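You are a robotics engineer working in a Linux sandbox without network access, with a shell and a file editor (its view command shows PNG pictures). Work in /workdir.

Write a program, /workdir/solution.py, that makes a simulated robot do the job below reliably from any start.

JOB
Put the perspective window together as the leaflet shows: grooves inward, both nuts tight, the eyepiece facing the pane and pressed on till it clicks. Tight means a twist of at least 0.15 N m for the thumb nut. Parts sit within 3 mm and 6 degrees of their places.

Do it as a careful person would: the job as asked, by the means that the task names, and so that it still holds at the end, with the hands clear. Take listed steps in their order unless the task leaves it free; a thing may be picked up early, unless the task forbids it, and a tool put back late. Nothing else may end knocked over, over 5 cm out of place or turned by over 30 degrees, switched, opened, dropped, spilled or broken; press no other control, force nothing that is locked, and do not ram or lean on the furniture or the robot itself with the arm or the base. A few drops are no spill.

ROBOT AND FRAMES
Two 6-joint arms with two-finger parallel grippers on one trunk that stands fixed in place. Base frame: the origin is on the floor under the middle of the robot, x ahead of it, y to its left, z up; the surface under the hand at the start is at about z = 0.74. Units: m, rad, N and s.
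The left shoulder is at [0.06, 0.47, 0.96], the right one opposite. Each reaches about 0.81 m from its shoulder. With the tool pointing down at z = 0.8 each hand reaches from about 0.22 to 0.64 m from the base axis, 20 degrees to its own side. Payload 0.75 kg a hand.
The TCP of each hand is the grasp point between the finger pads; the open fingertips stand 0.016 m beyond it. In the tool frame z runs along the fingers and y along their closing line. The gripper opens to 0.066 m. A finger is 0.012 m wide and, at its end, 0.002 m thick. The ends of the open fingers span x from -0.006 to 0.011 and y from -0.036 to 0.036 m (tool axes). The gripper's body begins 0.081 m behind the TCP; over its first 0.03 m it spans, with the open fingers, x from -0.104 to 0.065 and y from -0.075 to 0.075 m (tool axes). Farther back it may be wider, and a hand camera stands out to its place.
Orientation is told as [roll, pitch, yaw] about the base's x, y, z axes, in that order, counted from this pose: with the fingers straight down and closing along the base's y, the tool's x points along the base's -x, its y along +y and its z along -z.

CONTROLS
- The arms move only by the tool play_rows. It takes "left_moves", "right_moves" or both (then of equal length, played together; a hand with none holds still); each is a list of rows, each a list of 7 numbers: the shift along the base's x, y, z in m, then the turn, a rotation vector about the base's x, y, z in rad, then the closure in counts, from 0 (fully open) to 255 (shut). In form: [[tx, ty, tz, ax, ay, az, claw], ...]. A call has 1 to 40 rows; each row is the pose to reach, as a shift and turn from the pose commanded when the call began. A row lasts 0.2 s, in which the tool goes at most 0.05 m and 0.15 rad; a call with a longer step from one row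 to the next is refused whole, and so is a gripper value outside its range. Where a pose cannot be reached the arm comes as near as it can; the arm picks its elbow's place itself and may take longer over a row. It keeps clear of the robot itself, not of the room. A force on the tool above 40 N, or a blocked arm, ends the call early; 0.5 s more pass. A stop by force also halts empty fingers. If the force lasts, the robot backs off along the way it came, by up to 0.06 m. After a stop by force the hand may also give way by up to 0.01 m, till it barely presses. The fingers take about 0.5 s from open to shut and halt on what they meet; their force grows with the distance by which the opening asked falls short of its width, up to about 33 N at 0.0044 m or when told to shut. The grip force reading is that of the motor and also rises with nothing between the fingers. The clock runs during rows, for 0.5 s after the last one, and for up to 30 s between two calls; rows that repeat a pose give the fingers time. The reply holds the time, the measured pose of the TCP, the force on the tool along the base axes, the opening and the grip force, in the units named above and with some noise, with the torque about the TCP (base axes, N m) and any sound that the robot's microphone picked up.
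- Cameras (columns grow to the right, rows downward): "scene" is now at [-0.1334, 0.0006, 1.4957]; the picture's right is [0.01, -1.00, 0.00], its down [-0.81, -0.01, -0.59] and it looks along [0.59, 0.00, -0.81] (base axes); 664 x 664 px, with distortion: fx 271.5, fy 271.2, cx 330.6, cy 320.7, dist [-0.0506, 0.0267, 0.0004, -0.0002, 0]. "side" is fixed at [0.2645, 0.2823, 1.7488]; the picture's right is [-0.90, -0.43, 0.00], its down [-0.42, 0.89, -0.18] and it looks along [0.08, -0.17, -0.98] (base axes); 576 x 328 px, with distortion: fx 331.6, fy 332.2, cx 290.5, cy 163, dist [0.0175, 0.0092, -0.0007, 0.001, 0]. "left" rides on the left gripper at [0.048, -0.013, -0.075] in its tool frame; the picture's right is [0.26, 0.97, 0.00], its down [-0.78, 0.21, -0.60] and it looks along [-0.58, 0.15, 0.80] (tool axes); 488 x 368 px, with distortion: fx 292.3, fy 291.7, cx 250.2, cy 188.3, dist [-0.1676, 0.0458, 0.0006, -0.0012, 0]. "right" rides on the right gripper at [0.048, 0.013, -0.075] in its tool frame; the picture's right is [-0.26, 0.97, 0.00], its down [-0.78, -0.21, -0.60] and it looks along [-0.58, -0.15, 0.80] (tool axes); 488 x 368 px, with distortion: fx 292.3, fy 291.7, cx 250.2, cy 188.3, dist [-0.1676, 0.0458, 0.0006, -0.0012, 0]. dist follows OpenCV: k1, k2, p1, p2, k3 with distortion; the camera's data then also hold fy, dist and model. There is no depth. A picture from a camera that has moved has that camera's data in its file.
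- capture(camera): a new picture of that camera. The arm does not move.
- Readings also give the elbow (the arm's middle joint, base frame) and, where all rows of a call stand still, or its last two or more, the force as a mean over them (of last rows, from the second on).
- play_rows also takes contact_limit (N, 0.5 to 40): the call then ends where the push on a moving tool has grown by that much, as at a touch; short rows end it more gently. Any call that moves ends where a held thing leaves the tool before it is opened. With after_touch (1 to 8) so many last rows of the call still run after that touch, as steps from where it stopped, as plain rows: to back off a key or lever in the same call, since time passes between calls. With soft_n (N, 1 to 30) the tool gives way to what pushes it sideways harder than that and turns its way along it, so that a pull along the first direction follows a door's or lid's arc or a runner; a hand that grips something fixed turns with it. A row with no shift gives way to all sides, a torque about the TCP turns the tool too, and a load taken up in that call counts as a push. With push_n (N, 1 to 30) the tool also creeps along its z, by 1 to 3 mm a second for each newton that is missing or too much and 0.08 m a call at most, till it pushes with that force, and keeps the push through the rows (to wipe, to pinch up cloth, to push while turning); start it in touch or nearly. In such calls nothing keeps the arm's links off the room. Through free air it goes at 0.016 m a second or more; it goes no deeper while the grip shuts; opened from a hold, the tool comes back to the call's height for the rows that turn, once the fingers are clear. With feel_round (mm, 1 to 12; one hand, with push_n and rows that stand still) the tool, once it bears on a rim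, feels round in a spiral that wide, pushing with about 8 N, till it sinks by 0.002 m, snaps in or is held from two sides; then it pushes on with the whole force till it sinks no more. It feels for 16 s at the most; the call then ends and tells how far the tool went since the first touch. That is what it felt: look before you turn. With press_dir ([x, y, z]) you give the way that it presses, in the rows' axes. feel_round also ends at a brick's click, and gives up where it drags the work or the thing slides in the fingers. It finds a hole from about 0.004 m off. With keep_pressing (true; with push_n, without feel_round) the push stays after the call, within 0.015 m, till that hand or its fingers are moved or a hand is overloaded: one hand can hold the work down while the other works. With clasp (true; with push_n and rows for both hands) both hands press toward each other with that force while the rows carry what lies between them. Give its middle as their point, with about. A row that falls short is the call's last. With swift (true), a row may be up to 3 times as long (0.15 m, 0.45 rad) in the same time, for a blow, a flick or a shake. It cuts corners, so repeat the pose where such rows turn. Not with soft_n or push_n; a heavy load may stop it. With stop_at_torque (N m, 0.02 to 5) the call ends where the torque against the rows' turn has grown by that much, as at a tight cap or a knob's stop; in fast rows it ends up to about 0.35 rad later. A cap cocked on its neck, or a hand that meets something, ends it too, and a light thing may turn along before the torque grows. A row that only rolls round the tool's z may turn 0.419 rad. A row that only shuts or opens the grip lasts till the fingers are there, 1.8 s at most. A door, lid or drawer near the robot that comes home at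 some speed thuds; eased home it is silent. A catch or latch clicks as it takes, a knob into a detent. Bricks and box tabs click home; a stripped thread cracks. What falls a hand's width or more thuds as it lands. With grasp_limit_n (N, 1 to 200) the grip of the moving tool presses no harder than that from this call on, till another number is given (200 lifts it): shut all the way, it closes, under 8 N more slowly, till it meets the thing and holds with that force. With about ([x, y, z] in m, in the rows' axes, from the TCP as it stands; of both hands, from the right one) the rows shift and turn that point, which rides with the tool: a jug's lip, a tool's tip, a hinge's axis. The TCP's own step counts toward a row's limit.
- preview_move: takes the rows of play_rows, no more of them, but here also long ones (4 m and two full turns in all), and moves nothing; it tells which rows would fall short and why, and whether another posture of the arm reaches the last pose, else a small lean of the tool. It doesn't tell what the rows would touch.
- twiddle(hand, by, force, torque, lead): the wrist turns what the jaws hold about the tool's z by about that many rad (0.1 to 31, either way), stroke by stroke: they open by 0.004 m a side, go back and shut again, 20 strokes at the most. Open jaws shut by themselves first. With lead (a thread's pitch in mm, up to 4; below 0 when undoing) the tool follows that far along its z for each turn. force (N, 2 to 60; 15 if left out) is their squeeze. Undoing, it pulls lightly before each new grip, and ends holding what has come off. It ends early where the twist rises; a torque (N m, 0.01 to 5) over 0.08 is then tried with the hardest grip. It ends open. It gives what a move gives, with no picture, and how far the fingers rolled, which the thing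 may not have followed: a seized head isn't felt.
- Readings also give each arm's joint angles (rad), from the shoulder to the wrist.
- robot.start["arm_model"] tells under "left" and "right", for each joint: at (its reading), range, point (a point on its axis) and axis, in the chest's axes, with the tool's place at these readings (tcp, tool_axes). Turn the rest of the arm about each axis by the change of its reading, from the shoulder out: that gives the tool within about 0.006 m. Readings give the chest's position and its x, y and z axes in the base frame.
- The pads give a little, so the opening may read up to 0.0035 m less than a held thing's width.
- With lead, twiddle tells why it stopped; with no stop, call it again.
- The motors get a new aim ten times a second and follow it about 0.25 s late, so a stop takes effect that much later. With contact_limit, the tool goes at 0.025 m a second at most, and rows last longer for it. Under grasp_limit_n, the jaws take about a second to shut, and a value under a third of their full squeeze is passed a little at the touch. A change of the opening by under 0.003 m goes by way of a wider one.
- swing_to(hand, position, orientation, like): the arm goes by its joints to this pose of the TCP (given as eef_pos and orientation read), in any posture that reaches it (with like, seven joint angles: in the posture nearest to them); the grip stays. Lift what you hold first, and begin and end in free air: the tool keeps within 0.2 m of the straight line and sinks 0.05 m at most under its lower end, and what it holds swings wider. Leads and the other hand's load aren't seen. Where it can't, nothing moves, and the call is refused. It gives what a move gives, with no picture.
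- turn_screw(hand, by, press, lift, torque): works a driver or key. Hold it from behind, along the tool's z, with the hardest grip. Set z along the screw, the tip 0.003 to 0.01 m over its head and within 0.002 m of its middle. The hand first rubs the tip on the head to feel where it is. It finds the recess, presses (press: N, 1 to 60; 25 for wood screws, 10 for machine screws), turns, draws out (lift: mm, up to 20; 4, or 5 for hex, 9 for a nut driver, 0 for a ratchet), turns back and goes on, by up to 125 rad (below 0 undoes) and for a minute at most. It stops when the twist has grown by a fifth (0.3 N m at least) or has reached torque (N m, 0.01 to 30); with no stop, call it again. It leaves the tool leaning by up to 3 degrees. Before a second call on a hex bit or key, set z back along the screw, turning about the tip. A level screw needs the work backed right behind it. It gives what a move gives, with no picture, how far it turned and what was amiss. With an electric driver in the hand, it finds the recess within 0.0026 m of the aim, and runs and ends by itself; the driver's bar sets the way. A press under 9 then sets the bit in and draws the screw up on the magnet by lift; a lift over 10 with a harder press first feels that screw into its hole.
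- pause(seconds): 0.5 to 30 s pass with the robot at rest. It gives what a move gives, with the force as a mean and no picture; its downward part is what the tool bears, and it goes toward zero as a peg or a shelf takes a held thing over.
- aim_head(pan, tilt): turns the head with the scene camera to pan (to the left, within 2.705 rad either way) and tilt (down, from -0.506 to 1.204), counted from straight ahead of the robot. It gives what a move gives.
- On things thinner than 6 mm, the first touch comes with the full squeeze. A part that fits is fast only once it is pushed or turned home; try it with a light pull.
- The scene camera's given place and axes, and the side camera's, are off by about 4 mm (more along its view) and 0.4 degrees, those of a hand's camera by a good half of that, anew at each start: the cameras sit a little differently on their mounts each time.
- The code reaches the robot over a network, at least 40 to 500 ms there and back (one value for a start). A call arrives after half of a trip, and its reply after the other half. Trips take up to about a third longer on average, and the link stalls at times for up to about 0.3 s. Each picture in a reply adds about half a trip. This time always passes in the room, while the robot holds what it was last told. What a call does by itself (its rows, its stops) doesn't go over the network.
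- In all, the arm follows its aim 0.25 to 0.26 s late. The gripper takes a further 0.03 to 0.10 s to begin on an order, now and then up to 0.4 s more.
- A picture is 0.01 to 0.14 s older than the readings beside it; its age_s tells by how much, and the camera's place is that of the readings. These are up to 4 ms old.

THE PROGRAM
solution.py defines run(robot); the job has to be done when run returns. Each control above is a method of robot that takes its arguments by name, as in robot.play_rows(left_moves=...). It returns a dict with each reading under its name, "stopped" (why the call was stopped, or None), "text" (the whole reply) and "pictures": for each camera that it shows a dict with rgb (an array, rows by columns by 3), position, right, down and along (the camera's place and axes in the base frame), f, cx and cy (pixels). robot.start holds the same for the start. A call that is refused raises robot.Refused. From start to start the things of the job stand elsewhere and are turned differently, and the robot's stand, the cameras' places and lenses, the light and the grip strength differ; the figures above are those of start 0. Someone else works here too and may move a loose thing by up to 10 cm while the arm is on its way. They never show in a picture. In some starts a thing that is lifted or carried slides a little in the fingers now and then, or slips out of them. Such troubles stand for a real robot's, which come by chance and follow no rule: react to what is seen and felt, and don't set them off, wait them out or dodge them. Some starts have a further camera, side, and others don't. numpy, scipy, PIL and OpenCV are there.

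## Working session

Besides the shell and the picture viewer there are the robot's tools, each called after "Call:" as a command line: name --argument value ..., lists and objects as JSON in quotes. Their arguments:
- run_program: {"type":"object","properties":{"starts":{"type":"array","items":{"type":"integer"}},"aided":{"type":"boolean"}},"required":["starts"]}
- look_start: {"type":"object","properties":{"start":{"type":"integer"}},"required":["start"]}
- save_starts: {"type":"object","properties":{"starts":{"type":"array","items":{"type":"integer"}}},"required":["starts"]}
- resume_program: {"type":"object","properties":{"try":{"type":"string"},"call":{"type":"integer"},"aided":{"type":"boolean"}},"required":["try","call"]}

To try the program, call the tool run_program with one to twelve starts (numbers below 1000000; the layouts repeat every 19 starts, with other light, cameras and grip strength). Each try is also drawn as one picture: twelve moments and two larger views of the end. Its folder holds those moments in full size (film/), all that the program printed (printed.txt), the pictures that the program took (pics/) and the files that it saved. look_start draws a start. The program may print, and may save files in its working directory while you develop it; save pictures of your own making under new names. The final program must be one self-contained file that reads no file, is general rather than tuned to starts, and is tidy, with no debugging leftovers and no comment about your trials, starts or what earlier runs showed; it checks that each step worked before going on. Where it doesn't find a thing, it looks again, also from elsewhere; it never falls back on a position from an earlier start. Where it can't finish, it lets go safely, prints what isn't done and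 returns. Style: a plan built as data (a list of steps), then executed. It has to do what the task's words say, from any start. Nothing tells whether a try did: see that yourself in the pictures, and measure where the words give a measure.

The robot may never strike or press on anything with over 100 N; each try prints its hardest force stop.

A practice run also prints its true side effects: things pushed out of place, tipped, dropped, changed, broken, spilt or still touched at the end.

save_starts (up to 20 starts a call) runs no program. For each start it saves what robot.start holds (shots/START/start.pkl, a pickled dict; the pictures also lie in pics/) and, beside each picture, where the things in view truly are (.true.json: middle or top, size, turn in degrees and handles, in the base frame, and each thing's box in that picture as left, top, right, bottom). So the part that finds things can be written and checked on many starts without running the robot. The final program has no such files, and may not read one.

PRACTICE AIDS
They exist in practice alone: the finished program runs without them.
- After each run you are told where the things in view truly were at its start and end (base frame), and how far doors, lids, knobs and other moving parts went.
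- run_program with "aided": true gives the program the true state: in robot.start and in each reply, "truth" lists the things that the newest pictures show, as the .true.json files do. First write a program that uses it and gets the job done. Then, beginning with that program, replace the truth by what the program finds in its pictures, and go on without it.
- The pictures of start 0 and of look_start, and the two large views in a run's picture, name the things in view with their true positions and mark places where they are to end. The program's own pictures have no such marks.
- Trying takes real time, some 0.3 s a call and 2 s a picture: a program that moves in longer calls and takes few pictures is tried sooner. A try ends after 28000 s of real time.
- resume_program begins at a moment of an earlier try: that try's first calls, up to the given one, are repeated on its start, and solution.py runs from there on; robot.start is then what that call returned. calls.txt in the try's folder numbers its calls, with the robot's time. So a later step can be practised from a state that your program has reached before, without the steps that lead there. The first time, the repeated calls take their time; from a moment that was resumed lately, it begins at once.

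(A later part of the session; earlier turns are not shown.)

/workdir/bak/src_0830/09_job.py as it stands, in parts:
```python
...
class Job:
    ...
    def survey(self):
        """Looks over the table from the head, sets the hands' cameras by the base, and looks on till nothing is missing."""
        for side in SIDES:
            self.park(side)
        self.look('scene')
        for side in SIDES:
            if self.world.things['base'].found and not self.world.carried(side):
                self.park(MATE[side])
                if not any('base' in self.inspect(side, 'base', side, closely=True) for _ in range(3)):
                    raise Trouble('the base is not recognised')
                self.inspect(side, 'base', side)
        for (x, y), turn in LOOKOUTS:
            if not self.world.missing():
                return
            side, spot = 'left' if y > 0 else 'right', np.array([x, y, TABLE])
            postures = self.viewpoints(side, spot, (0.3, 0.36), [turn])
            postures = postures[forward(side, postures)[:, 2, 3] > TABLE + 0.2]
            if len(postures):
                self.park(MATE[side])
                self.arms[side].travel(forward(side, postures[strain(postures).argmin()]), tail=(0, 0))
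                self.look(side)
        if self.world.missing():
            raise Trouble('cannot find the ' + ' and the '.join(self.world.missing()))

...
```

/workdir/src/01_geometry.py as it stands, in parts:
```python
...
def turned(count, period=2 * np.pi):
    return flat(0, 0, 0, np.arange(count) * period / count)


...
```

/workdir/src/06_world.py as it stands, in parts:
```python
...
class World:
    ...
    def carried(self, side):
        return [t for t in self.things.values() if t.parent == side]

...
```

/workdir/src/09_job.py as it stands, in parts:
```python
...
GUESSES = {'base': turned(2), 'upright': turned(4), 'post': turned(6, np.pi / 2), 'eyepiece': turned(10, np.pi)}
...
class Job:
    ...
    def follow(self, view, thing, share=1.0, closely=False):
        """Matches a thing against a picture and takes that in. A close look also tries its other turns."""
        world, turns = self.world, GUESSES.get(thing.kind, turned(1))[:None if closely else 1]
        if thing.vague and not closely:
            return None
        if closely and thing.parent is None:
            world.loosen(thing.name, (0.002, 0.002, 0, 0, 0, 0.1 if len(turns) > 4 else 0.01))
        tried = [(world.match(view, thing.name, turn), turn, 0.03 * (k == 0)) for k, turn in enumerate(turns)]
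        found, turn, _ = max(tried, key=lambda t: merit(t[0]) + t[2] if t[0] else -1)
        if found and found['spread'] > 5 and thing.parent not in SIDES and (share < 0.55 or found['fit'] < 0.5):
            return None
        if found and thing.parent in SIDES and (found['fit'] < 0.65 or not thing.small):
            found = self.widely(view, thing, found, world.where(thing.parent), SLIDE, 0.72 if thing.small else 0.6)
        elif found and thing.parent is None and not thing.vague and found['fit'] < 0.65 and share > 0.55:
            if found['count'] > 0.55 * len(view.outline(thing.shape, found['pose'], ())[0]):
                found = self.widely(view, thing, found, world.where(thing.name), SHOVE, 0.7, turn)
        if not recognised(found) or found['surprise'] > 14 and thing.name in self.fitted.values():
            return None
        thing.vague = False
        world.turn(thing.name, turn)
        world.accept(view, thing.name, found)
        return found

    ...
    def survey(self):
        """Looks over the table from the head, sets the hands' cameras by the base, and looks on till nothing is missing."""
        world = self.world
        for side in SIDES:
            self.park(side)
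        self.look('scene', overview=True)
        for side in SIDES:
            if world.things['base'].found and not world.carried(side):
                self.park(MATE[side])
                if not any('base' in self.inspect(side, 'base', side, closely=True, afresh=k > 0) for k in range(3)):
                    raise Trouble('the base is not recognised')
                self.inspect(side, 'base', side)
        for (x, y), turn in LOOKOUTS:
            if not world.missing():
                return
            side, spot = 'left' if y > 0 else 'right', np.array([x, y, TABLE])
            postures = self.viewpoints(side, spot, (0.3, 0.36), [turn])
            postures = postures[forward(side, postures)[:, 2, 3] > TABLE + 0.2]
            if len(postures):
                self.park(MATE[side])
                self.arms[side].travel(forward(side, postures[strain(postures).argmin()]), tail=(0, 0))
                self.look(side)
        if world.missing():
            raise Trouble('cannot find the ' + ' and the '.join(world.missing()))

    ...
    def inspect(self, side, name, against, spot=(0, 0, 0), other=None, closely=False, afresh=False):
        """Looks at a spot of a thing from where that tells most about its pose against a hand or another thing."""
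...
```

View /tmp/m.png

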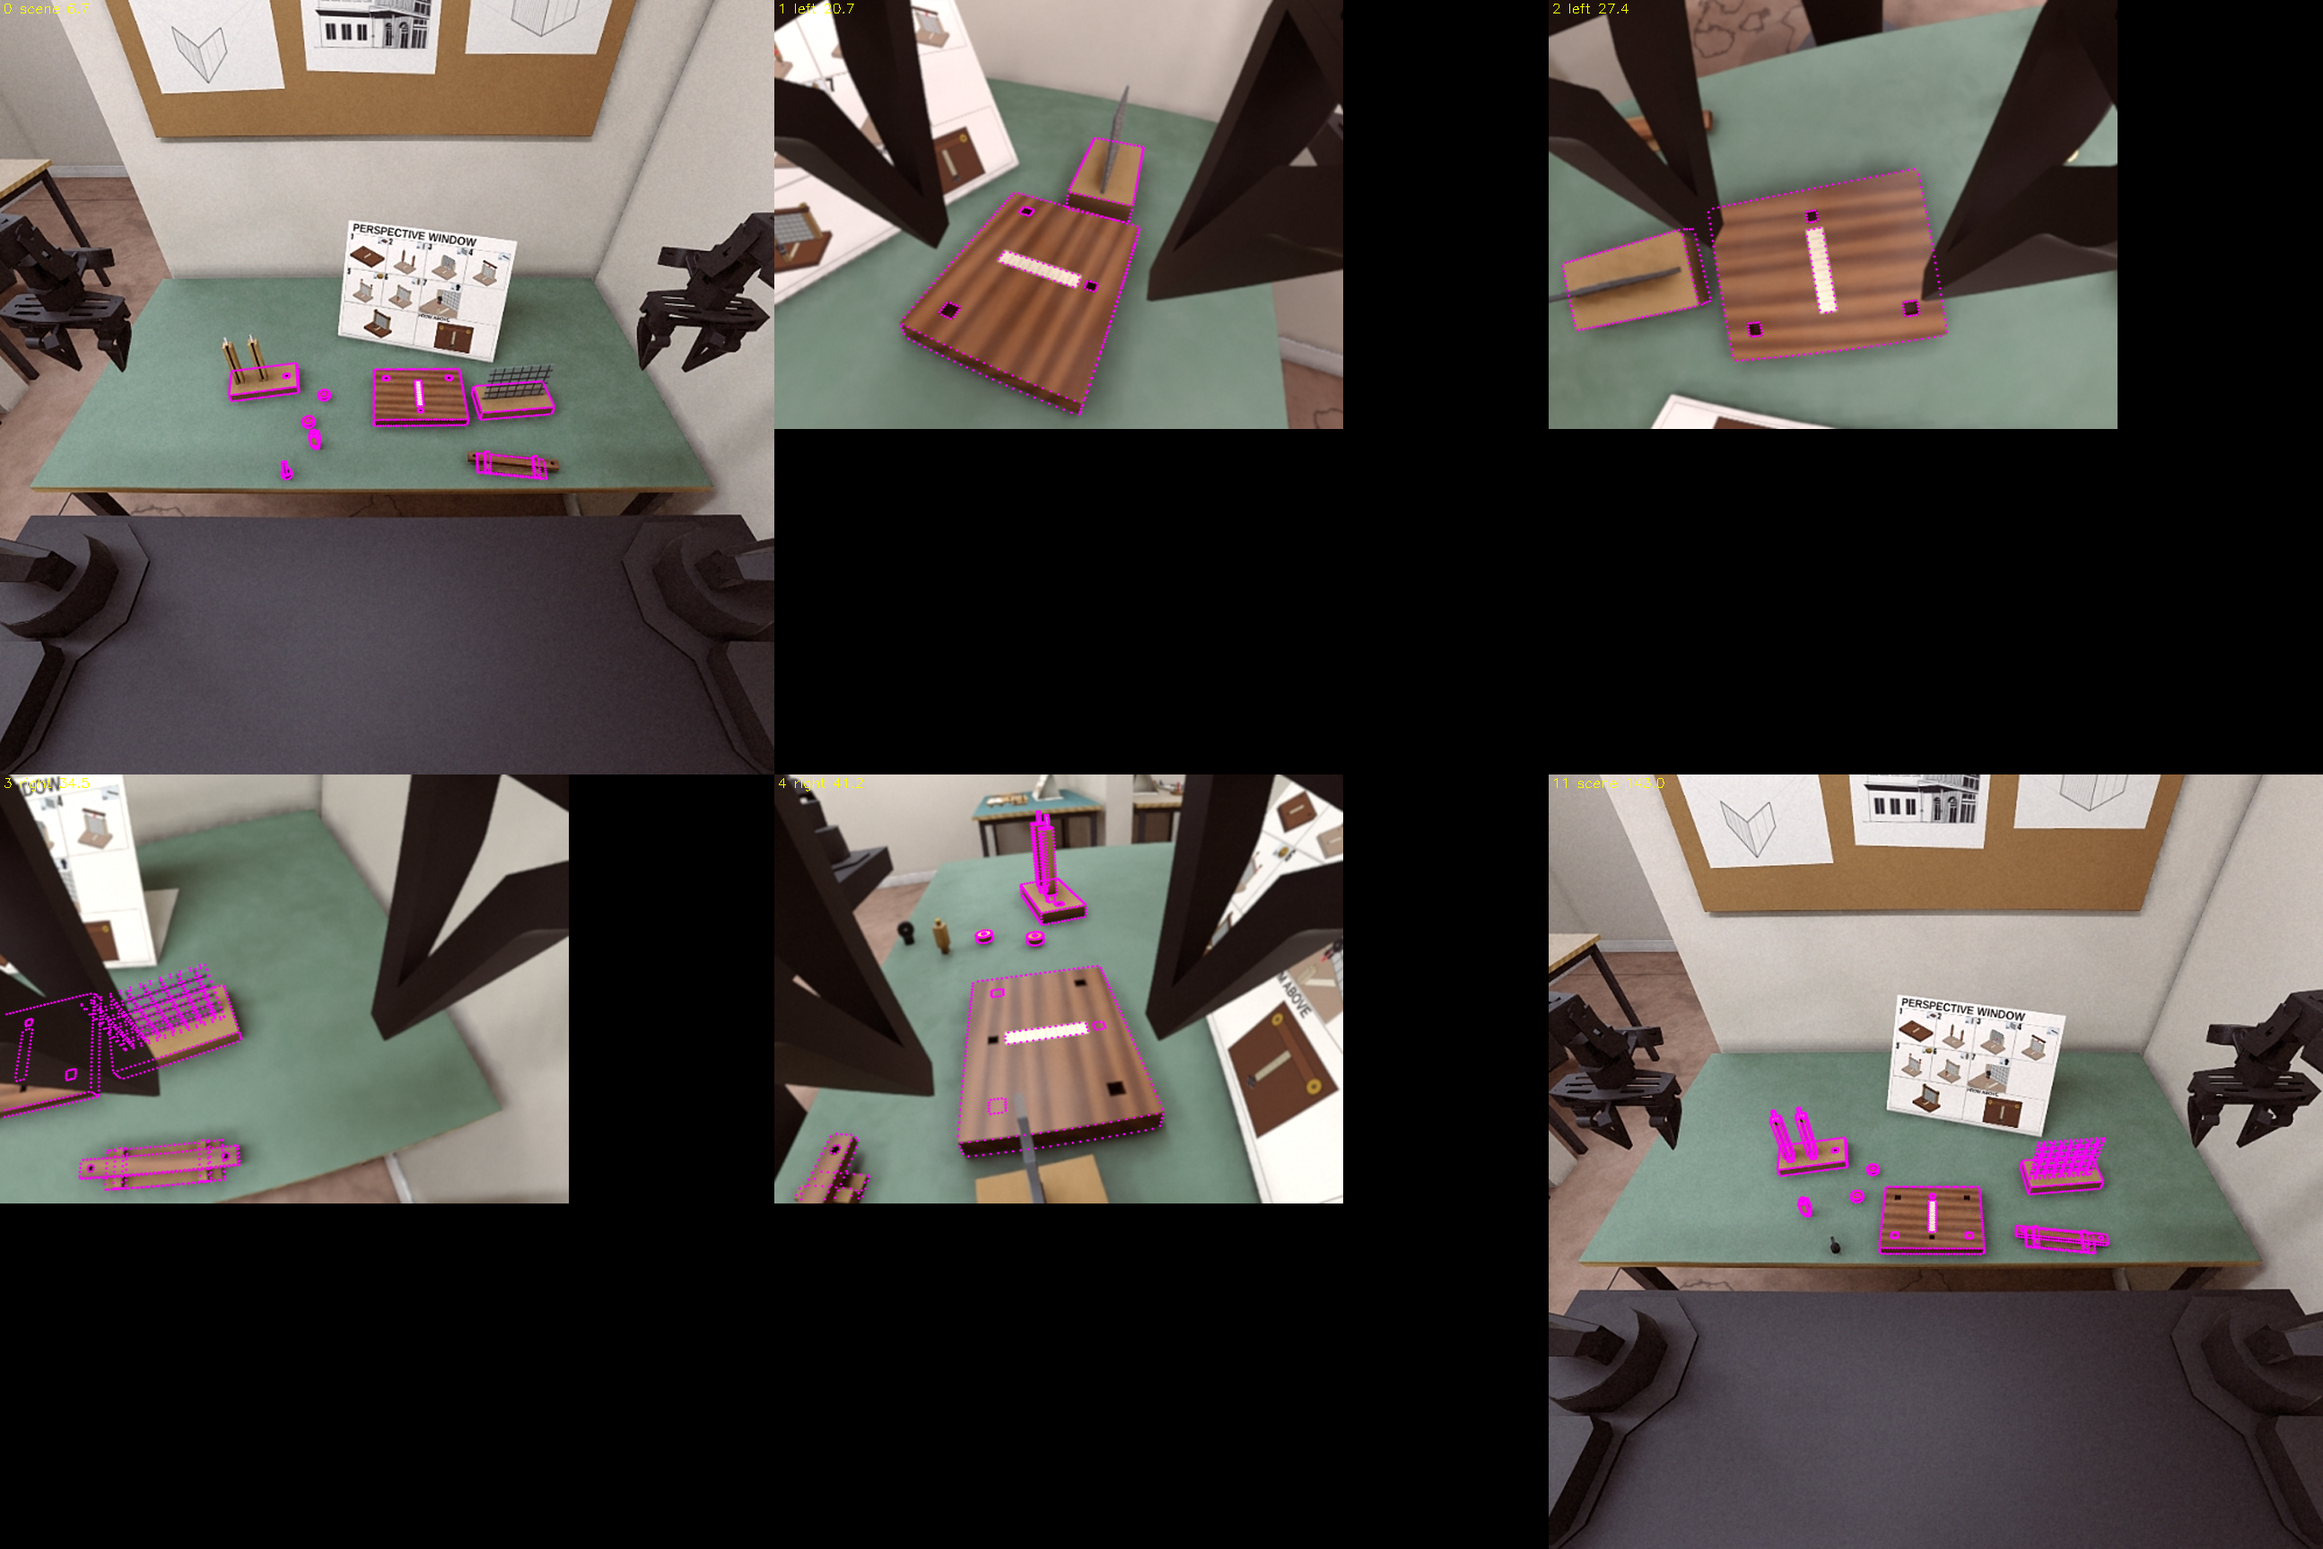

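```bash
cd /workdir && python - <<'E'
from dev.ed import *
sub('09',"""        world, turns = self.world, GUESSES.get(thing.kind, turned(1))[:None if closely else 1]
        if thing.vague and not closely:
            return None
""","""        world, turns = self.world, turned(1)
        if thing.vague and not closely:
            return None
        if closely and (thing.vague or share > 0.55) and not world.carried(thing.name):
            turns = GUESSES.get(thing.kind, turns)
""")
sub('09',"""                self.inspect(side, 'base', side)
        for (x, y)""","""                self.inspect(side, 'base', side, closely=True)
        for (x, y)""")
E
sed -n '/checkpoint 3/,/checkpoint 4/p' runs/042_start152/debug.txt | cut -c1-200 | head -120
```

```text
== checkpoint 3 call 141 t 356.2
carry upright 1 left 0.04 [ 0.  0. -1.]
upright 1:0.81/1 base:0.85/1 [ 3.  -3.2 18.8] [-112.7 -114.8   -0.4] [0.2 0.2 0.2 2.2 1.3 3.6]
     at [ 1.9 -3.1 13.3] [-114.3 -112.    -0.4] 
     at [ 2.3  1.  12.6] [-110.6 -113.5   -4.4] 
     at [ 2.2  4.  12.4] [-103.3 -114.5    2. ] 
     at [-1.8  5.7 11.6] [-102.7 -111.6   -5.3] 
     at [-2.3  5.6 11.6] [-102.2 -109.3    0.5] 
     at [-3.5  5.6 11.1] [-100.2 -104.3   -2.1] 
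     at [-4.3  5.8 11.4] [ -96.7 -102.8  -11.4] 
     at [-3.4 12.5 12.6] [12.  -8.6  9.2] 
upright 1:0.78/1 base:0.82/1 [-0.4 -3.1 13.3] [-137.   -17.6   15.4] [0.1 0.2 0.2 2.4 1.5 4.7]
   ends [-0.4 -3.  14.3 -0.4 -3.  14.3]
upright 1:0.83/1 base:0.84/2 [ 3.  -3.7 18.9] [-115.  -113.8   -0.2] [0.2 0.2 0.2 2.2 1.3 4. ]
     at [ 2.4 -1.8 13.3] [-113.1 -113.2   -0.9] 
     at [ 1.7  2.8 12.3] [-108.  -111.5    0.9] 
     at [ 2.1  3.8 12.1] [-105.4 -113.    -5.5] 
     at [ 0.4  5.  12.4] [ -99.6 -111.    -8.8] 
     at [-1.7  3.6 12.2] [-101.2 -108.4   -3.5] 
     at [-2.2  3.7 12.2] [ -99.6 -105.8  -11.4] 
     at [-2.8  4.1 12.1] [ -99.8 -103.3  -17.2] 
upright 1:0.81/2 base:0.80/1 [ 0.6 -4.7 17.9] [-123.6 -106.6   -0.5] [0.2 0.3 0.2 2.5 1.3 4.2]
upright 1:0.81/0 base:0.81/0 [ 2.4 -2.9 18.2] [-115.  -110.5   -0.4] [0.2 0.3 0.2 2.5 1.3 3.9]
     at [ 4.2 -0.8 12.9] [-107.6 -115.6   -2. ] 
     at [ 3.5 -0.6 12.7] [-114.6 -114.7   -5.3] 
     at [ 4.   3.2 12.8] [-104.6 -119.4   -1.8] 
     at [ 1.7  3.2 11.2] [-104.3 -113.     3.2] 
     at [ 2.   4.2 11.2] [-100.6 -112.7   -2.1] 
     at [-0.3  4.8 13.1] [ -98.2 -109.5  -14.8] 
     at [-1.3  6.2 13.1] [ -96.5 -112.7   -0.3] 
     at [-1.9  7.2 12.8] [ -92.  -108.1  -11. ] 
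     at [-3.5  7.7 12.3] [ -90.2 -102.7  -17.3] 
upright 1:0.81/4 base:0.82/1 [ 3.5 -3.5 18.3] [-118.6 -113.    -2.1] [0.2 0.3 0.2 3.  1.2 4.1]
     at [ 3.7 -1.9 13. ] [-111.1 -117.5    8.3] 
     at [ 3.2  0.1 12.8] [-110.4 -114.8    1.9] 
     at [ 1.5  2.8 11.2] [-109.5 -113.4    0. ] 
     at [ 1.3  2.8 11.2] [-109.4 -112.7    2.2] 
     at [ 1.1  4.4 12.5] [-100.4 -112.2    3.8] 
     at [ 0.2  4.7 12.9] [ -94.4 -111.1  -12.7] 
     at [-0.6  5.9 12.9] [ -91.7 -109.6  -19.6] 
     at [-1.4  7.5 12.5] [ -95.7 -109.7   -2. ] 
     at [-2.   8.8 12.1] [ -91.2 -106.2  -11.6] 
upright 1:0.85/1 base:0.82/0 [ 2.7 -2.4 18.7] [-113.9 -112.8    1.3] [0.2 0.4 0.2 3.2 1.2 3.9]
     at [ 3.6 -0.9 12.9] [-108.7 -115.     2.1] 
     at [ 3.6  0.3 12.6] [-110.  -120.    -3.7] 
     at [ 1.8  2.6 11.5] [-107.8 -113.6    0.4] 
     at [ 1.9  2.7 11.5] [-105.2 -110.2   -7.8] 
     at [ 1.7  2.9 12.7] [-103.4 -107.8  -13.1] 
     at [ 1.3  4.4 13. ] [ -98.3 -117.2   -6.7] 
     at [-0.   5.4 13.2] [ -94.6 -112.9  -12.6] 
     at [-1.1  6.6 12.7] [ -91.8 -107.9  -16.1] 
     at [-1.3  7.  12.3] [ -91.9 -103.9  -18.7] 
stand the second upright in the base: the upright 1 does not enter
** stand the second upright in the base False base [376.  96.] 89 est [ -2.7  -1.3 -14.5] first upright [ 0.2 -0.3  0. ] 0 real 919 cpu 128
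== checkpoint 3 call 247 t 564.2
upright 1:0.79/4 base:0.81/0 [ 2.5 -2.8 19.1] [-110.7 -111.1    1.2] [0.2 0.2 0.2 2.3 1.3 3.7]
     at [ 3.2 -1.3 12.8] [-111.7 -118.2    7.3] 
     at [ 2.5  1.5 12.6] [-111.9 -115.2   -1.7] 
     at [ 1.6  2.7 12. ] [-108.  -111.8    0.5] 
     at [ 1.4  2.9 12.1] [-107.2 -109.6   -2.7] 
     at [ 0.5  2.7 12.2] [-106.6 -106.   -11.5] 
     at [ 0.5  2.7 12.3] [-103.5 -115.2   -5.5] 
     at [-0.3  2.8 12.6] [-103.9 -110.5  -14.8] 
     at [-0.8  3.9 11.6] [-103.6 -106.4   -7.9] 
     at [-3.7  5.2 11. ] [-101.6  -99.9   -6.2] 
     at [-8.2  3.7  3.1] [-8.5  9.1 10. ] 
upright 1:0.81/4 base:0.79/1 [-0.5 -1.   3.3] [-23.8  24.   46. ] [0.2 0.3 0.2 2.4 1.3 4.8]
   ends [-0.2 -0.7  3.3 -0.2 -0.7  3.3]
     at [ 0.3 -2.8 -0.2] [-7.1 -3.4 10.5] 
     at [ 0.3 -4.2 -0. ] [-14.4 -19.7  28.3] 
     at [-0.1 -4.8  0.1] [-2.8 -7.5 16.4] 
   sits upright 1:0.86/0 base:0.82/1 [ 0.1 -0.1  0.6 -1.5  2.9  2.6] [ 0.5  0.4  0.6  6.4 11.2 12.6]
** stand the second upright in the base True base [375. 104.] 87 est [ -2.8  -1.6 -12.6] second upright [-0.6 -0.1  0. ] 0 real 1050 cpu 146
== checkpoint 4 call 288 t 646.1
```

```bash
cd /workdir && for s in 136 152 154 168; do echo "#### $s"; sed -n '/checkpoint 10/,/checkpoint 11/p' runs/042_start$s/debug.txt | cut -c1-130 | head -42; done; cat src/07_arm.py
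```

```text
#### 136
== checkpoint 10 call 510 t 1344.0
carry post left 0.29 [ 0.3  0.  -1. ]
post:0.63/1 base:0.77/1 [-2.2 -3.  19.4] [-145.2  135.3   -0.9] [0.2 0.2 0.2 2.1 4.8 6.9]
     at [-1.9 -3.  12.7] [-141.5  136.7    0.4] 
     at [-1.5 -3.2 12.7] [-134.8  145.    -7.4] 
     at [ 0.8 -2.8 12.7] [-140.8  139.1   -1.3] 
     at [ 1.  -2.7 12.8] [-141.   138.5    4.7] 
     at [ 1.4 -2.6 13. ] [-141.6  134.7    2.2] 
     at [ 1.5 -2.5 12.9] [-143.   130.7   -9.8] 
     at [ 1.2  1.2 12.8] [-134.6  135.8   -5. ] 
     at [ 3.2  1.4 12.3] [-137.3  128.6   -4.3] 
     at [ 3.3  1.7 12.3] [-134.4  128.3   -0.4] 
post:0.53/4 base:0.75/1 [-2.4 -3.2 18.1] [-144.4  143.9    1.1] [0.1 0.2 0.2 2.1 5.  6.8]
     at [-1.5 -3.7 13.6] [-146.8  138.8    2.6] 
     at [ 1.7 -3.7 13.9] [-143.2  135.7  -13. ] 
     at [ 1.8 -3.6 13.6] [-145.4  133.3   -1.6] 
     at [ 1.7 -3.2 13.7] [-143.5  134.4   -0.9] 
     at [ 1.8 -3.3 13.6] [-142.6  135.4   -0.5] 
     at [ 3.7 -3.  13.4] [-144.8  125.9   -8.2] 
     at [ 2.9  3.5 12.8] [-133.8  133.3   -3.2] 
     at [ 3.2  3.6 12.7] [-133.7  131.    -1.3] 
     at [ 2.9  3.3 10.6] [-130.9  134.1   -0.2] 
     at [4.2 3.5 7.1] [-5.5  5.2  6.5] 
post:- base:0.74/5 [ 3.  -1.1  7.2] [ -5.4   6.  -13.1] [ 2.1  0.8  1.6 14.6 32.4 10.1]
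post:0.58/0 base:0.62/1 [ 1.9 -1.   5.2] [ -2.7   6.2 -14.5] [ 0.4  0.8  0.4 13.9 13.8  9.1]
   ends [ 1.8 -0.9  5.2  1.8 -0.9  5.2]
     at [ 1.9 -1.1  3.5] [-4.   2.3  2. ] 
     at [-0.3 -1.4 -0.8] [-7.7 11.8 14.7] 
     at [-0.1 -1.1 -0.5] [-3.8  5.   6.1] 
   sits post:0.75/1 base:0.64/1 [  0.3   0.3  -0.5 -11.4  -2.8   1.4] [ 0.3  0.6  0.5 16.6  8.  12.5]
** stand the post in the base True base [424.  57.] 85 est [0.3 7.2 1.5] post [-0.4 -0.2  0. ] 0 real 2082 cpu 223
== checkpoint 11 call 569 t 1467.8
#### 152
== checkpoint 10 call 621 t 1434.4
carry post left 0.01 [-0. -0. -1.]
post:0.46/2 base:0.90/0 [-4.4  3.  45.8] [141.8 138.6 -10.5] [0.2 0.2 0.3 3.6 2.2 7.4]
post:0.60/0 base:0.89/0 [-3.5  3.2 19. ] [142.9 144.2  -3. ] [0.2 0.3 0.4 5.  2.2 7.2]
     at [-1.9  2.1 11.9] [138.1 137.5   1.8] 
     at [-2.1  1.9 11.8] [145.5 134.4  -4.4] 
     at [-2.5  0.4 11.9] [144.4 142.4 -10.7] 
     at [-2.  -0.9 11.7] [137.6 141.9  -1.6] 
     at [-1.5 -0.8 11.9] [137.6 140.9  -1.7] 
     at [-1.1 -1.1 11.9] [133.7 143.   -2.1] 
     at [ 0.3 -0.9 11.7] [134.4 135.8 -14.5] 
     at [ 0.3 -1.  11.6] [131.8 134.7  -7.9] 
     at [ 0.4 -1.  11.6] [131.5 134.2  -4. ] 
post:0.61/0 base:0.89/0 [-3.1  2.5 19.4] [135.1 143.4   2. ] [0.2 0.3 0.4 5.3 2.4 7.5]
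     at [-3.8  3.  12.6] [142.9 144.7  -9.7] 
     at [-3.5  2.4 12.5] [147.1 140.1  -3.5] 
     at [-3.4  1.6 12.7] [144.1 140.3  -3.7] 
     at [-3.6 -1.3 12.1] [135.1 144.   -1.4] 
     at [-3.1 -1.9 12.1] [133.1 144.   -1.7] 
     at [ 0.  -1.9 11. ] [132.6 138.2 -10.3] 
     at [ 0.4 -2.2 10.7] [129.2 136.9  -5.8] 
     at [ 6.  -3.4 10.1] [130.4 123.3  -1.9] 
     at [ 7.2 -5.2  5.9] [0.9 5.5 4.3] 
post:0.71/4 base:0.80/15 [-0.3  0.4  5.9] [ 63.7   0.8 -27.4] [0.4 0.5 0.5 5.2 3.5 8.3]
   ends [-0.1  0.6  6.2 -0.1  0.6  6.2]
     at [-0.3 -0.2 -0.1] [-1.   4.6  1. ] 
     at [0.  0.4 0.1] [0.9 2.7 5.2] 
     at [-0.2  0.1 -0. ] [ 0.9  0.5 -0.7] 
   sits post:0.62/0 base:0.84/0 [-0.1 -0.1 -0.4  2.4 -1.1 -5.1] [ 0.5  0.6  1.1 16.  11.9 25.1]
   sits post:0.66/1 base:0.96/2 [  0.1  -0.2  -0.3  -6.6  -5.3 -12.9] [ 0.4  0.3  1.6  8.3 10.6 13.6]
   sits post:0.77/0 base:0.80/2 [ 0.2  0.  -1.1 -1.4  3.4 -6.1] [ 0.5  0.3  1.1  6.4 13.7 12.8]
   sits post:0.54/0 base:0.63/0 [-0.2  0.2 -1.4 -3.1 -3.9 -5.3] [ 0.3  0.5  0.9 10.   6.9 10.6]
** stand the post in the base True base [380. 112.] 89 est [-2.6 -1.4 -6.1] post [-0.1 -0.   0. ] 0 real 2232 cpu 244
== checkpoint 11 call 687 t 1562.8
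#### 154
== checkpoint 10 call 429 t 1110.3
carry post left 0.44 [ 0.   0.3 -1. ]
post:0.68/1 base:0.85/1 [ 2.7 -2.6 20. ] [-128.  -141.8    3.9] [0.2 0.1 0.2 5.1 2.  6.2]
     at [ 2.9 -4.4 13.6] [-143.5 -138.7   -2. ] 
     at [ 3.1 -3.1 13.3] [-146.7 -139.2   -6.8] 
     at [ 2.6  1.3 13.5] [-139.  -140.9    3.4] 
     at [ 2.5  1.2 13.4] [-139.1 -140.7    1.5] 
     at [ 2.3  1.5 13.6] [-137.5 -138.2   -3.2] 
     at [ 2.   1.6 13.8] [-130.7 -142.4   -9.9] 
     at [-0.7  1.7 13.7] [-134.2 -135.8    4.1] 
     at [-0.7  2.1 13.8] [-132.5 -135.3   -1. ] 
     at [-0.9  3.5 13.8] [-125.8 -133.7   -5.3] 
post:0.55/1 base:0.85/0 [ 2.9 -2.2 17.1] [-146.2 -138.7   -2.5] [0.2 0.2 0.2 5.8 2.1 6.7]
     at [ 1.5 -2.  13.6] [-141.3 -138.8    7.8] 
     at [ 3.8  1.  13.5] [-141.7 -142.2   -6.2] 
     at [ 2.8  1.6 13.8] [-134.2 -142.     4.4] 
     at [ 2.5  1.8 14. ] [-131.5 -144.2   -2.6] 
     at [-8.5 11.2 14.4] [-130.8 -135.4   14. ] 
     at [-8.2 12.9 14.3] [-116.8 -139.5   11.6] 
     at [-10.8  10.7  14.5] [-122.6 -125.9   10.6] 
     at [-11.7  11.5  14.2] [-118.1 -120.3    4.6] 
     at [-12.   12.8  14.1] [-119.8 -125.3    5.5] 
post:0.62/2 base:0.85/0 [ 2.6 -2.9 18.7] [-130.9 -141.6    1.8] [0.4 0.2 0.3 5.  2.3 6.9]
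     at [ 0.9 -2.9 12.6] [-146.2 -137.3    0.8] 
     at [ 0.8  0.3 10.1] [-144.3 -134.3    1.5] 
     at [0.1 0.3 5.9] [-7.9 -6.2  9.6] 
post:0.72/1 base:0.79/0 [-0.3 -0.3  5.9] [-5.2 -5.   7.2] [0.4 0.3 0.4 5.  3.3 7.9]
   ends [-0.3 -0.3  5.9 -0.3 -0.3  5.9]
     at [0.7 0.2 0.1] [ 1.5 -8.1  7.4] 
     at [ 0.6 -0.3  0.1] [ -9.1 -12.8   3.9] 
     at [ 0.5 -0.4  0.1] [-8.3 -6.3 10.2] 
   sits post:0.70/0 base:0.81/0 [-0.2 -0.  -0.1  7.1 -1.4  2.2] [ 0.5  0.3  0.9  8.2 13.8 14.4]
** stand the post in the base True base [437.  45.] 90 est [-1.6 -2.4  3.5] post [1. 0. 0.] -179 real 1849 cpu 163
== checkpoint 11 call 499 t 1262.4
#### 168
== checkpoint 10 call 468 t 1342.8
carry post left 0.11 [ 0.  0. -1.]
post:0.52/2 base:0.88/1 [-2.9  3.4 20. ] [144.9 139.4  -3.5] [0.1 0.2 0.3 3.6 2.5 7. ]
     at [-3.   2.2 12.9] [137.4 141.9   2.4] 
     at [-3.2  2.2 13. ] [142.6 146.   -9.9] 
     at [-2.5 -0.8 13.1] [141.8 144.6  -1. ] 
     at [-2.3 -1.6 13.9] [135.1 140.2   5.1] 
     at [-3.4 -1.  13.2] [137.4 143.3  -8.5] 
     at [-3.5 -0.8 12.9] [142.3 149.3  -5.6] 
     at [-3.1 -0.9 12.8] [141.4 148.9   3.3] 
     at [-2.6 -0.7 12.9] [140.1 148.5  -3.9] 
     at [-1.9 -0.7 12.9] [140.  146.5  -4. ] 
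post:0.61/1 base:0.86/1 [-2.7  4.6 18.7] [138.  139.5   1.2] [0.2 0.3 0.5 3.7 2.8 7.9]
post:0.64/0 base:0.87/0 [-3.5  3.5 18.3] [138.8 138.2  -3.2] [0.2 0.3 0.5 3.7 2.6 7.6]
     at [-1.8  1.4 10.4] [137.9 136.1   6. ] 
     at [0.4 0.5 3.7] [-6.8 -4.9  0.7] 
post:0.72/1 base:0.83/0 [0.3 0.2 4.1] [-17.3 -11.1   2.9] [0.3 0.3 0.5 4.4 4.3 8.2]
   ends [0.2 0.2 4.  0.2 0.2 4. ]
     at [ 0.1 -0.4 -0.9] [-5.8 -2.4 -1.1] 
     at [-0.  -0.4 -1. ] [ 0.3  0.5 -2.9] 
     at [ 1.2 -1.2 -0.9] [-1.9 -6.5  4. ] 
   sits post:0.69/0 base:0.88/0 [  0.1  -0.1   0.5   3.4   1.2 -12.6] [ 0.4  0.6  1.1 15.6  9.5 15.9]
   sits post:0.73/0 base:0.82/1 [ 0.1 -0.3  0.1  3.5  2.5  2.6] [0.2 0.4 0.9 8.7 6.3 9.1]
** stand the post in the base True base [391.  29.] -105 est [ 3.5 -2.5 -0.6] post [0.4 0.3 0. ] 91 real 2074 cpu 219
== checkpoint 11 call 525 t 1480.1
# ---------------------------------------------------------------- moving

STICTION = np.array([0.0055, 0.014, 0.006, 0.003, 0.004, 0.007])
STIFFNESS = np.array([45.0, 210.0, 225.0, 14.0, 40.0, 12.0])
DITHER = (0, -1.5, 1.25, -1.0, 0.75, -0.5, 0.25, 0, 0)  # the first and widest swing goes upward
FREE = np.zeros(3)


class Arm:
    """Drives one arm to true poses, against the sag, give and friction of its joints."""

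    def __init__(self, job, side):
        self.job, self.side, self.world = job, side, job.world
        self.claw, self.aim, self.trim = 0, None, np.zeros(6)
        self.adrift = True  # the pose last commanded is known only roughly

    @property
    def joints(self):
        return self.world.readings[self.side] + self.world.offsets(self.side)

    @property
    def tool(self):
        return self.world.where(self.side)

    @property
    def width(self):
        return self.world.widths[self.side]

    def sag(self, q):
        elbow, wrist, tool, _ = chain(self.side, q)
        levers = np.diff([SHOULDER[self.side], elbow, wrist, tool[:3, 3]], axis=0) @ [np.cos(q[0]), np.sin(q[0]), 0]
        return np.array([0, levers @ [0.055, 0.027, 0.015], levers @ [0, 0.036, 0.015], 0, levers[2] * 0.015, 0])

    def aim_for(self, q):
        return q - self.world.offsets(self.side) - self.sag(q) + self.trim

    def give(self, q, force, point):
        """How far the joints must be led for a point of the tool to push with a force."""
        lever = apply(forward(self.side, q), point)
        return joint_twists(self.side, q).T @ np.r_[force, np.cross(lever, force)] / STIFFNESS

    def relax(self):
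        """Commands the pose in which the arm is, so that the command is known and nothing is pushed."""
        job, self.aim = self.job, self.aim_for(self.joints)
        m = forward(self.side, self.aim)
        angles = Rotation.from_matrix(m[:3, :3] @ FINGERS_DOWN).as_euler('xyz')
        try:
            job.call('swing_to', hand=self.side, position=m[:3, 3].tolist(), orientation=angles.tolist(),
                     like=list(job.reply[self.side + '_joint angles']))
            self.adrift = False
        except job.robot.Refused:
            self.adrift = True

    def rows(self, aims):
        start, self.aim, turn, rows = forward(self.side, self.aim), aims[-1], np.zeros(3), []
        for m in forward(self.side, np.array(aims)):
            short = rotvec(m[:3, :3] @ start[:3, :3].T)
            turn = min(short, short * (1 - 2 * np.pi / max(norm(short), 1e-9)), key=lambda v: norm(v - turn))
            rows.append([*map(float, m[:3, 3] - start[:3, 3]), *map(float, turn), self.claw])
        return rows

    def roll(self, angle, step=0.4, **options):
        """Turns the last joint alone to an angle."""
        end = np.r_[self.aim[:5], angle]
        aims = np.linspace(self.aim, end, int(abs(angle - self.aim[5]) / step) + 2)[1:]
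        reply = self.job.call('play_rows', **{self.side + '_moves': self.rows([*aims, end])}, **options)
        if reply['stopped']:
            self.relax()
        return reply

    def play(self, aims, claw=None, **options):
        """Plays the aims as rows, one for each, or more where the step is too long for one."""
        self.claw = self.claw if claw is None else claw
        postures, last = [], self.aim
        for aim in aims:
            tools = forward(self.side, np.linspace(last, aim, 9))
            shift, turn = norm(np.diff(tools[:, :3, 3], axis=0)), norm(np.diff(tools[:, :3, :3], axis=0).reshape(8, 9))
            count = int(8 * max(shift.max() / 0.044, turn.max() / np.sqrt(2) / 0.135)) + 1
            postures += list(np.linspace(last, aim, count + 1)[1:])
            last = aim
        for first in range(0, len(postures), 40):
            reply = self.job.call('play_rows', **{self.side + '_moves': self.rows(postures[first:first + 40])}, **options)
            if reply['stopped'] or abs(self.aim_for(self.joints) - self.aim).max() > 0.25:
                self.relax()
                break
        return reply

    def lead(self, legs, point=(0, 0, 0), force=FREE):
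        """Aims for legs of (tool pose, force, rows): each joint is led by its friction and by what the force takes."""
        last, q = self.tool, self.joints
        ahead, aims = self.aim - self.aim_for(q) - self.give(q, force, point), []
        for target, push, count in legs:
            for share in np.arange(1, count + 1) / count:
                before, q = q, solve(self.side, blend(last, target, share))
                if slack(q) < -0.12:
                    raise Trouble('a move is out of reach')
                ahead = np.clip(ahead + 4 * (q - before), -STICTION, STICTION)
                aims.append(self.aim_for(q) + ahead + self.give(q, force + (push - force) * share, point))
            last, force = target, push
        return aims

    def work(self, legs, point=(0, 0, 0), force=FREE, **options):
        aims = self.lead(legs, point, force)
        return self.play(aims + aims[-1:], **options)

    def glide(self, target, step=0.01, **options):
        way = between(self.tool, target)
        return self.work([(target, FREE, int(max(norm(way[:3]), 0.2 * norm(way[3:])) / step) + 2)], **options)

    def rise(self, height):
        heights = np.linspace(0, height, int(height / 0.005) + 3)[1:]
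        return self.work([(forward(self.side, self.lifted(self.joints, h, -0.1)), FREE, 1) for h in heights])

    def miss(self, target, point):
        """How far a point of the tool is from where it should be; its height counts for less."""
        return norm((apply(self.tool, point) - apply(target, point)) * (1, 1, 0.6))

    def settle(self, target, within=0.001, point=(0, 0, 0), tries=5, till=lambda: False):
        """Shakes the friction out of the joints, and corrects till the point of the tool is where it should be."""
        q = solve(self.side, target)
        for attempt in range(tries):
            self.play([self.aim_for(q) + k * STICTION for k in DITHER])
            miss = self.miss(target, point)
            if miss < within * (1 + attempt / tries) or till():
                break
            if miss > 0.01:
                self.relax()
                raise Trouble('the %s hand is held up' % self.side)
            if miss > 0.003 and attempt == 0:
                self.relax()
                continue
            trim = (self.trim + 0.4 * (q - self.joints)).clip(-0.04, 0.04)
            self.trim = trim / max(1, norm(between(target, forward(self.side, q + trim))[:3]) / 0.007)

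    def lifted(self, q, height, least=0.0):
        """A posture with the tool higher up, drawn in toward the shoulder as far as reach asks."""
        tool = raised(forward(self.side, q), height)
        inward = np.array([-np.cos(q[0]), -np.sin(q[0]), 0])
        options = solve(self.side, np.array([pose(inward * d) @ tool for d in np.arange(0, 0.2, 0.01)]))
        return options[np.argmax(slack(options) > least)]

    def route(self, goal, width=None, detours=100, slope=0.2):
        """Postures that lead to the goal without touching anything, with any load kept over the table; or None."""
        world, start = self.world, self.joints
        load, obstacles = world.load(self.side), world.obstacles()
        ends = forward(self.side, [start, goal])[:, :3, 3]
        room = world.clearance(self.side, [start, goal], width, load, obstacles)

        def free(a, b):
            postures = np.linspace(a, b, int(abs(a - b) @ [0.55, 0.55, 0.4, 0.25, 0.25, 0.1] / 0.02) + 2)
            places = forward(self.side, postures)[:, :3, 3]
            if load and inset(self.job.table, places).min() < min(0.04, inset(self.job.table, ends).min() - 0.01):
                return False
            need = np.minimum((room - 0.004 + slope * cdist(places, ends)).min(1), 0.04 if load else 0.025)
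            return slack(b) > -0.1 and (world.clearance(self.side, postures, width, load, obstacles) > need).all()

        if free(start, goal):
            return [goal]
        heights = (0.03, 0.06, 0.1, 0.15, 0.2)
        outs = [start] + [q for q in (self.lifted(start, h) for h in heights) if free(start, q)]
        ins = [goal] + [q for q in (self.lifted(goal, h) for h in heights) if free(goal, q)]
        for i, j in sorted(itertools.product(range(len(outs)), range(len(ins))), key=sum)[1:]:
            if free(outs[i], ins[j]):
                return [outs[i], ins[j], goal]
        rng = np.random.default_rng(0)
        for _ in range(detours):
            a, b = outs[rng.integers(len(outs))], ins[rng.integers(len(ins))]
            via = a + (b - a) * rng.random(6) + rng.normal((0, -0.45, 0.1, 0, 0, 0), (0.2, 0.3, 0.3, 0.1, 0.3, 0.3))
            via = via.clip(JOINT_LOW, JOINT_HIGH)
            if free(a, via) and free(via, b):
                return [a, via, b, goal]
        return None

    def travel(self, target, claw=0, tail=DITHER):
        """Goes to a pose by a free way. An empty hand opens wide, unless it is told otherwise."""
        goal, claw = solve(self.side, target), 255 if self.world.carried(self.side) else claw
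        width = max(self.width, OPEN * (1 - claw / 255))
        route = slack(goal) > -0.05 and (self.route(goal, width) or self.route(goal, width, slope=0.04))
        if not route:
            raise Trouble('no free way for the %s arm' % self.side)
        self.trim *= 0.5
        aims = [self.aim_for(q) for q in route]
        reply = self.play(aims + [aims[-1] + k * STICTION for k in tail], claw)
        if reply['stopped']:
            raise Trouble('the %s arm was stopped: %s' % (self.side, reply['stopped']))
        if self.adrift:
            self.relax()

    def grip(self, claw, **options):
        return self.play([self.aim] * 3, claw, **options)
```

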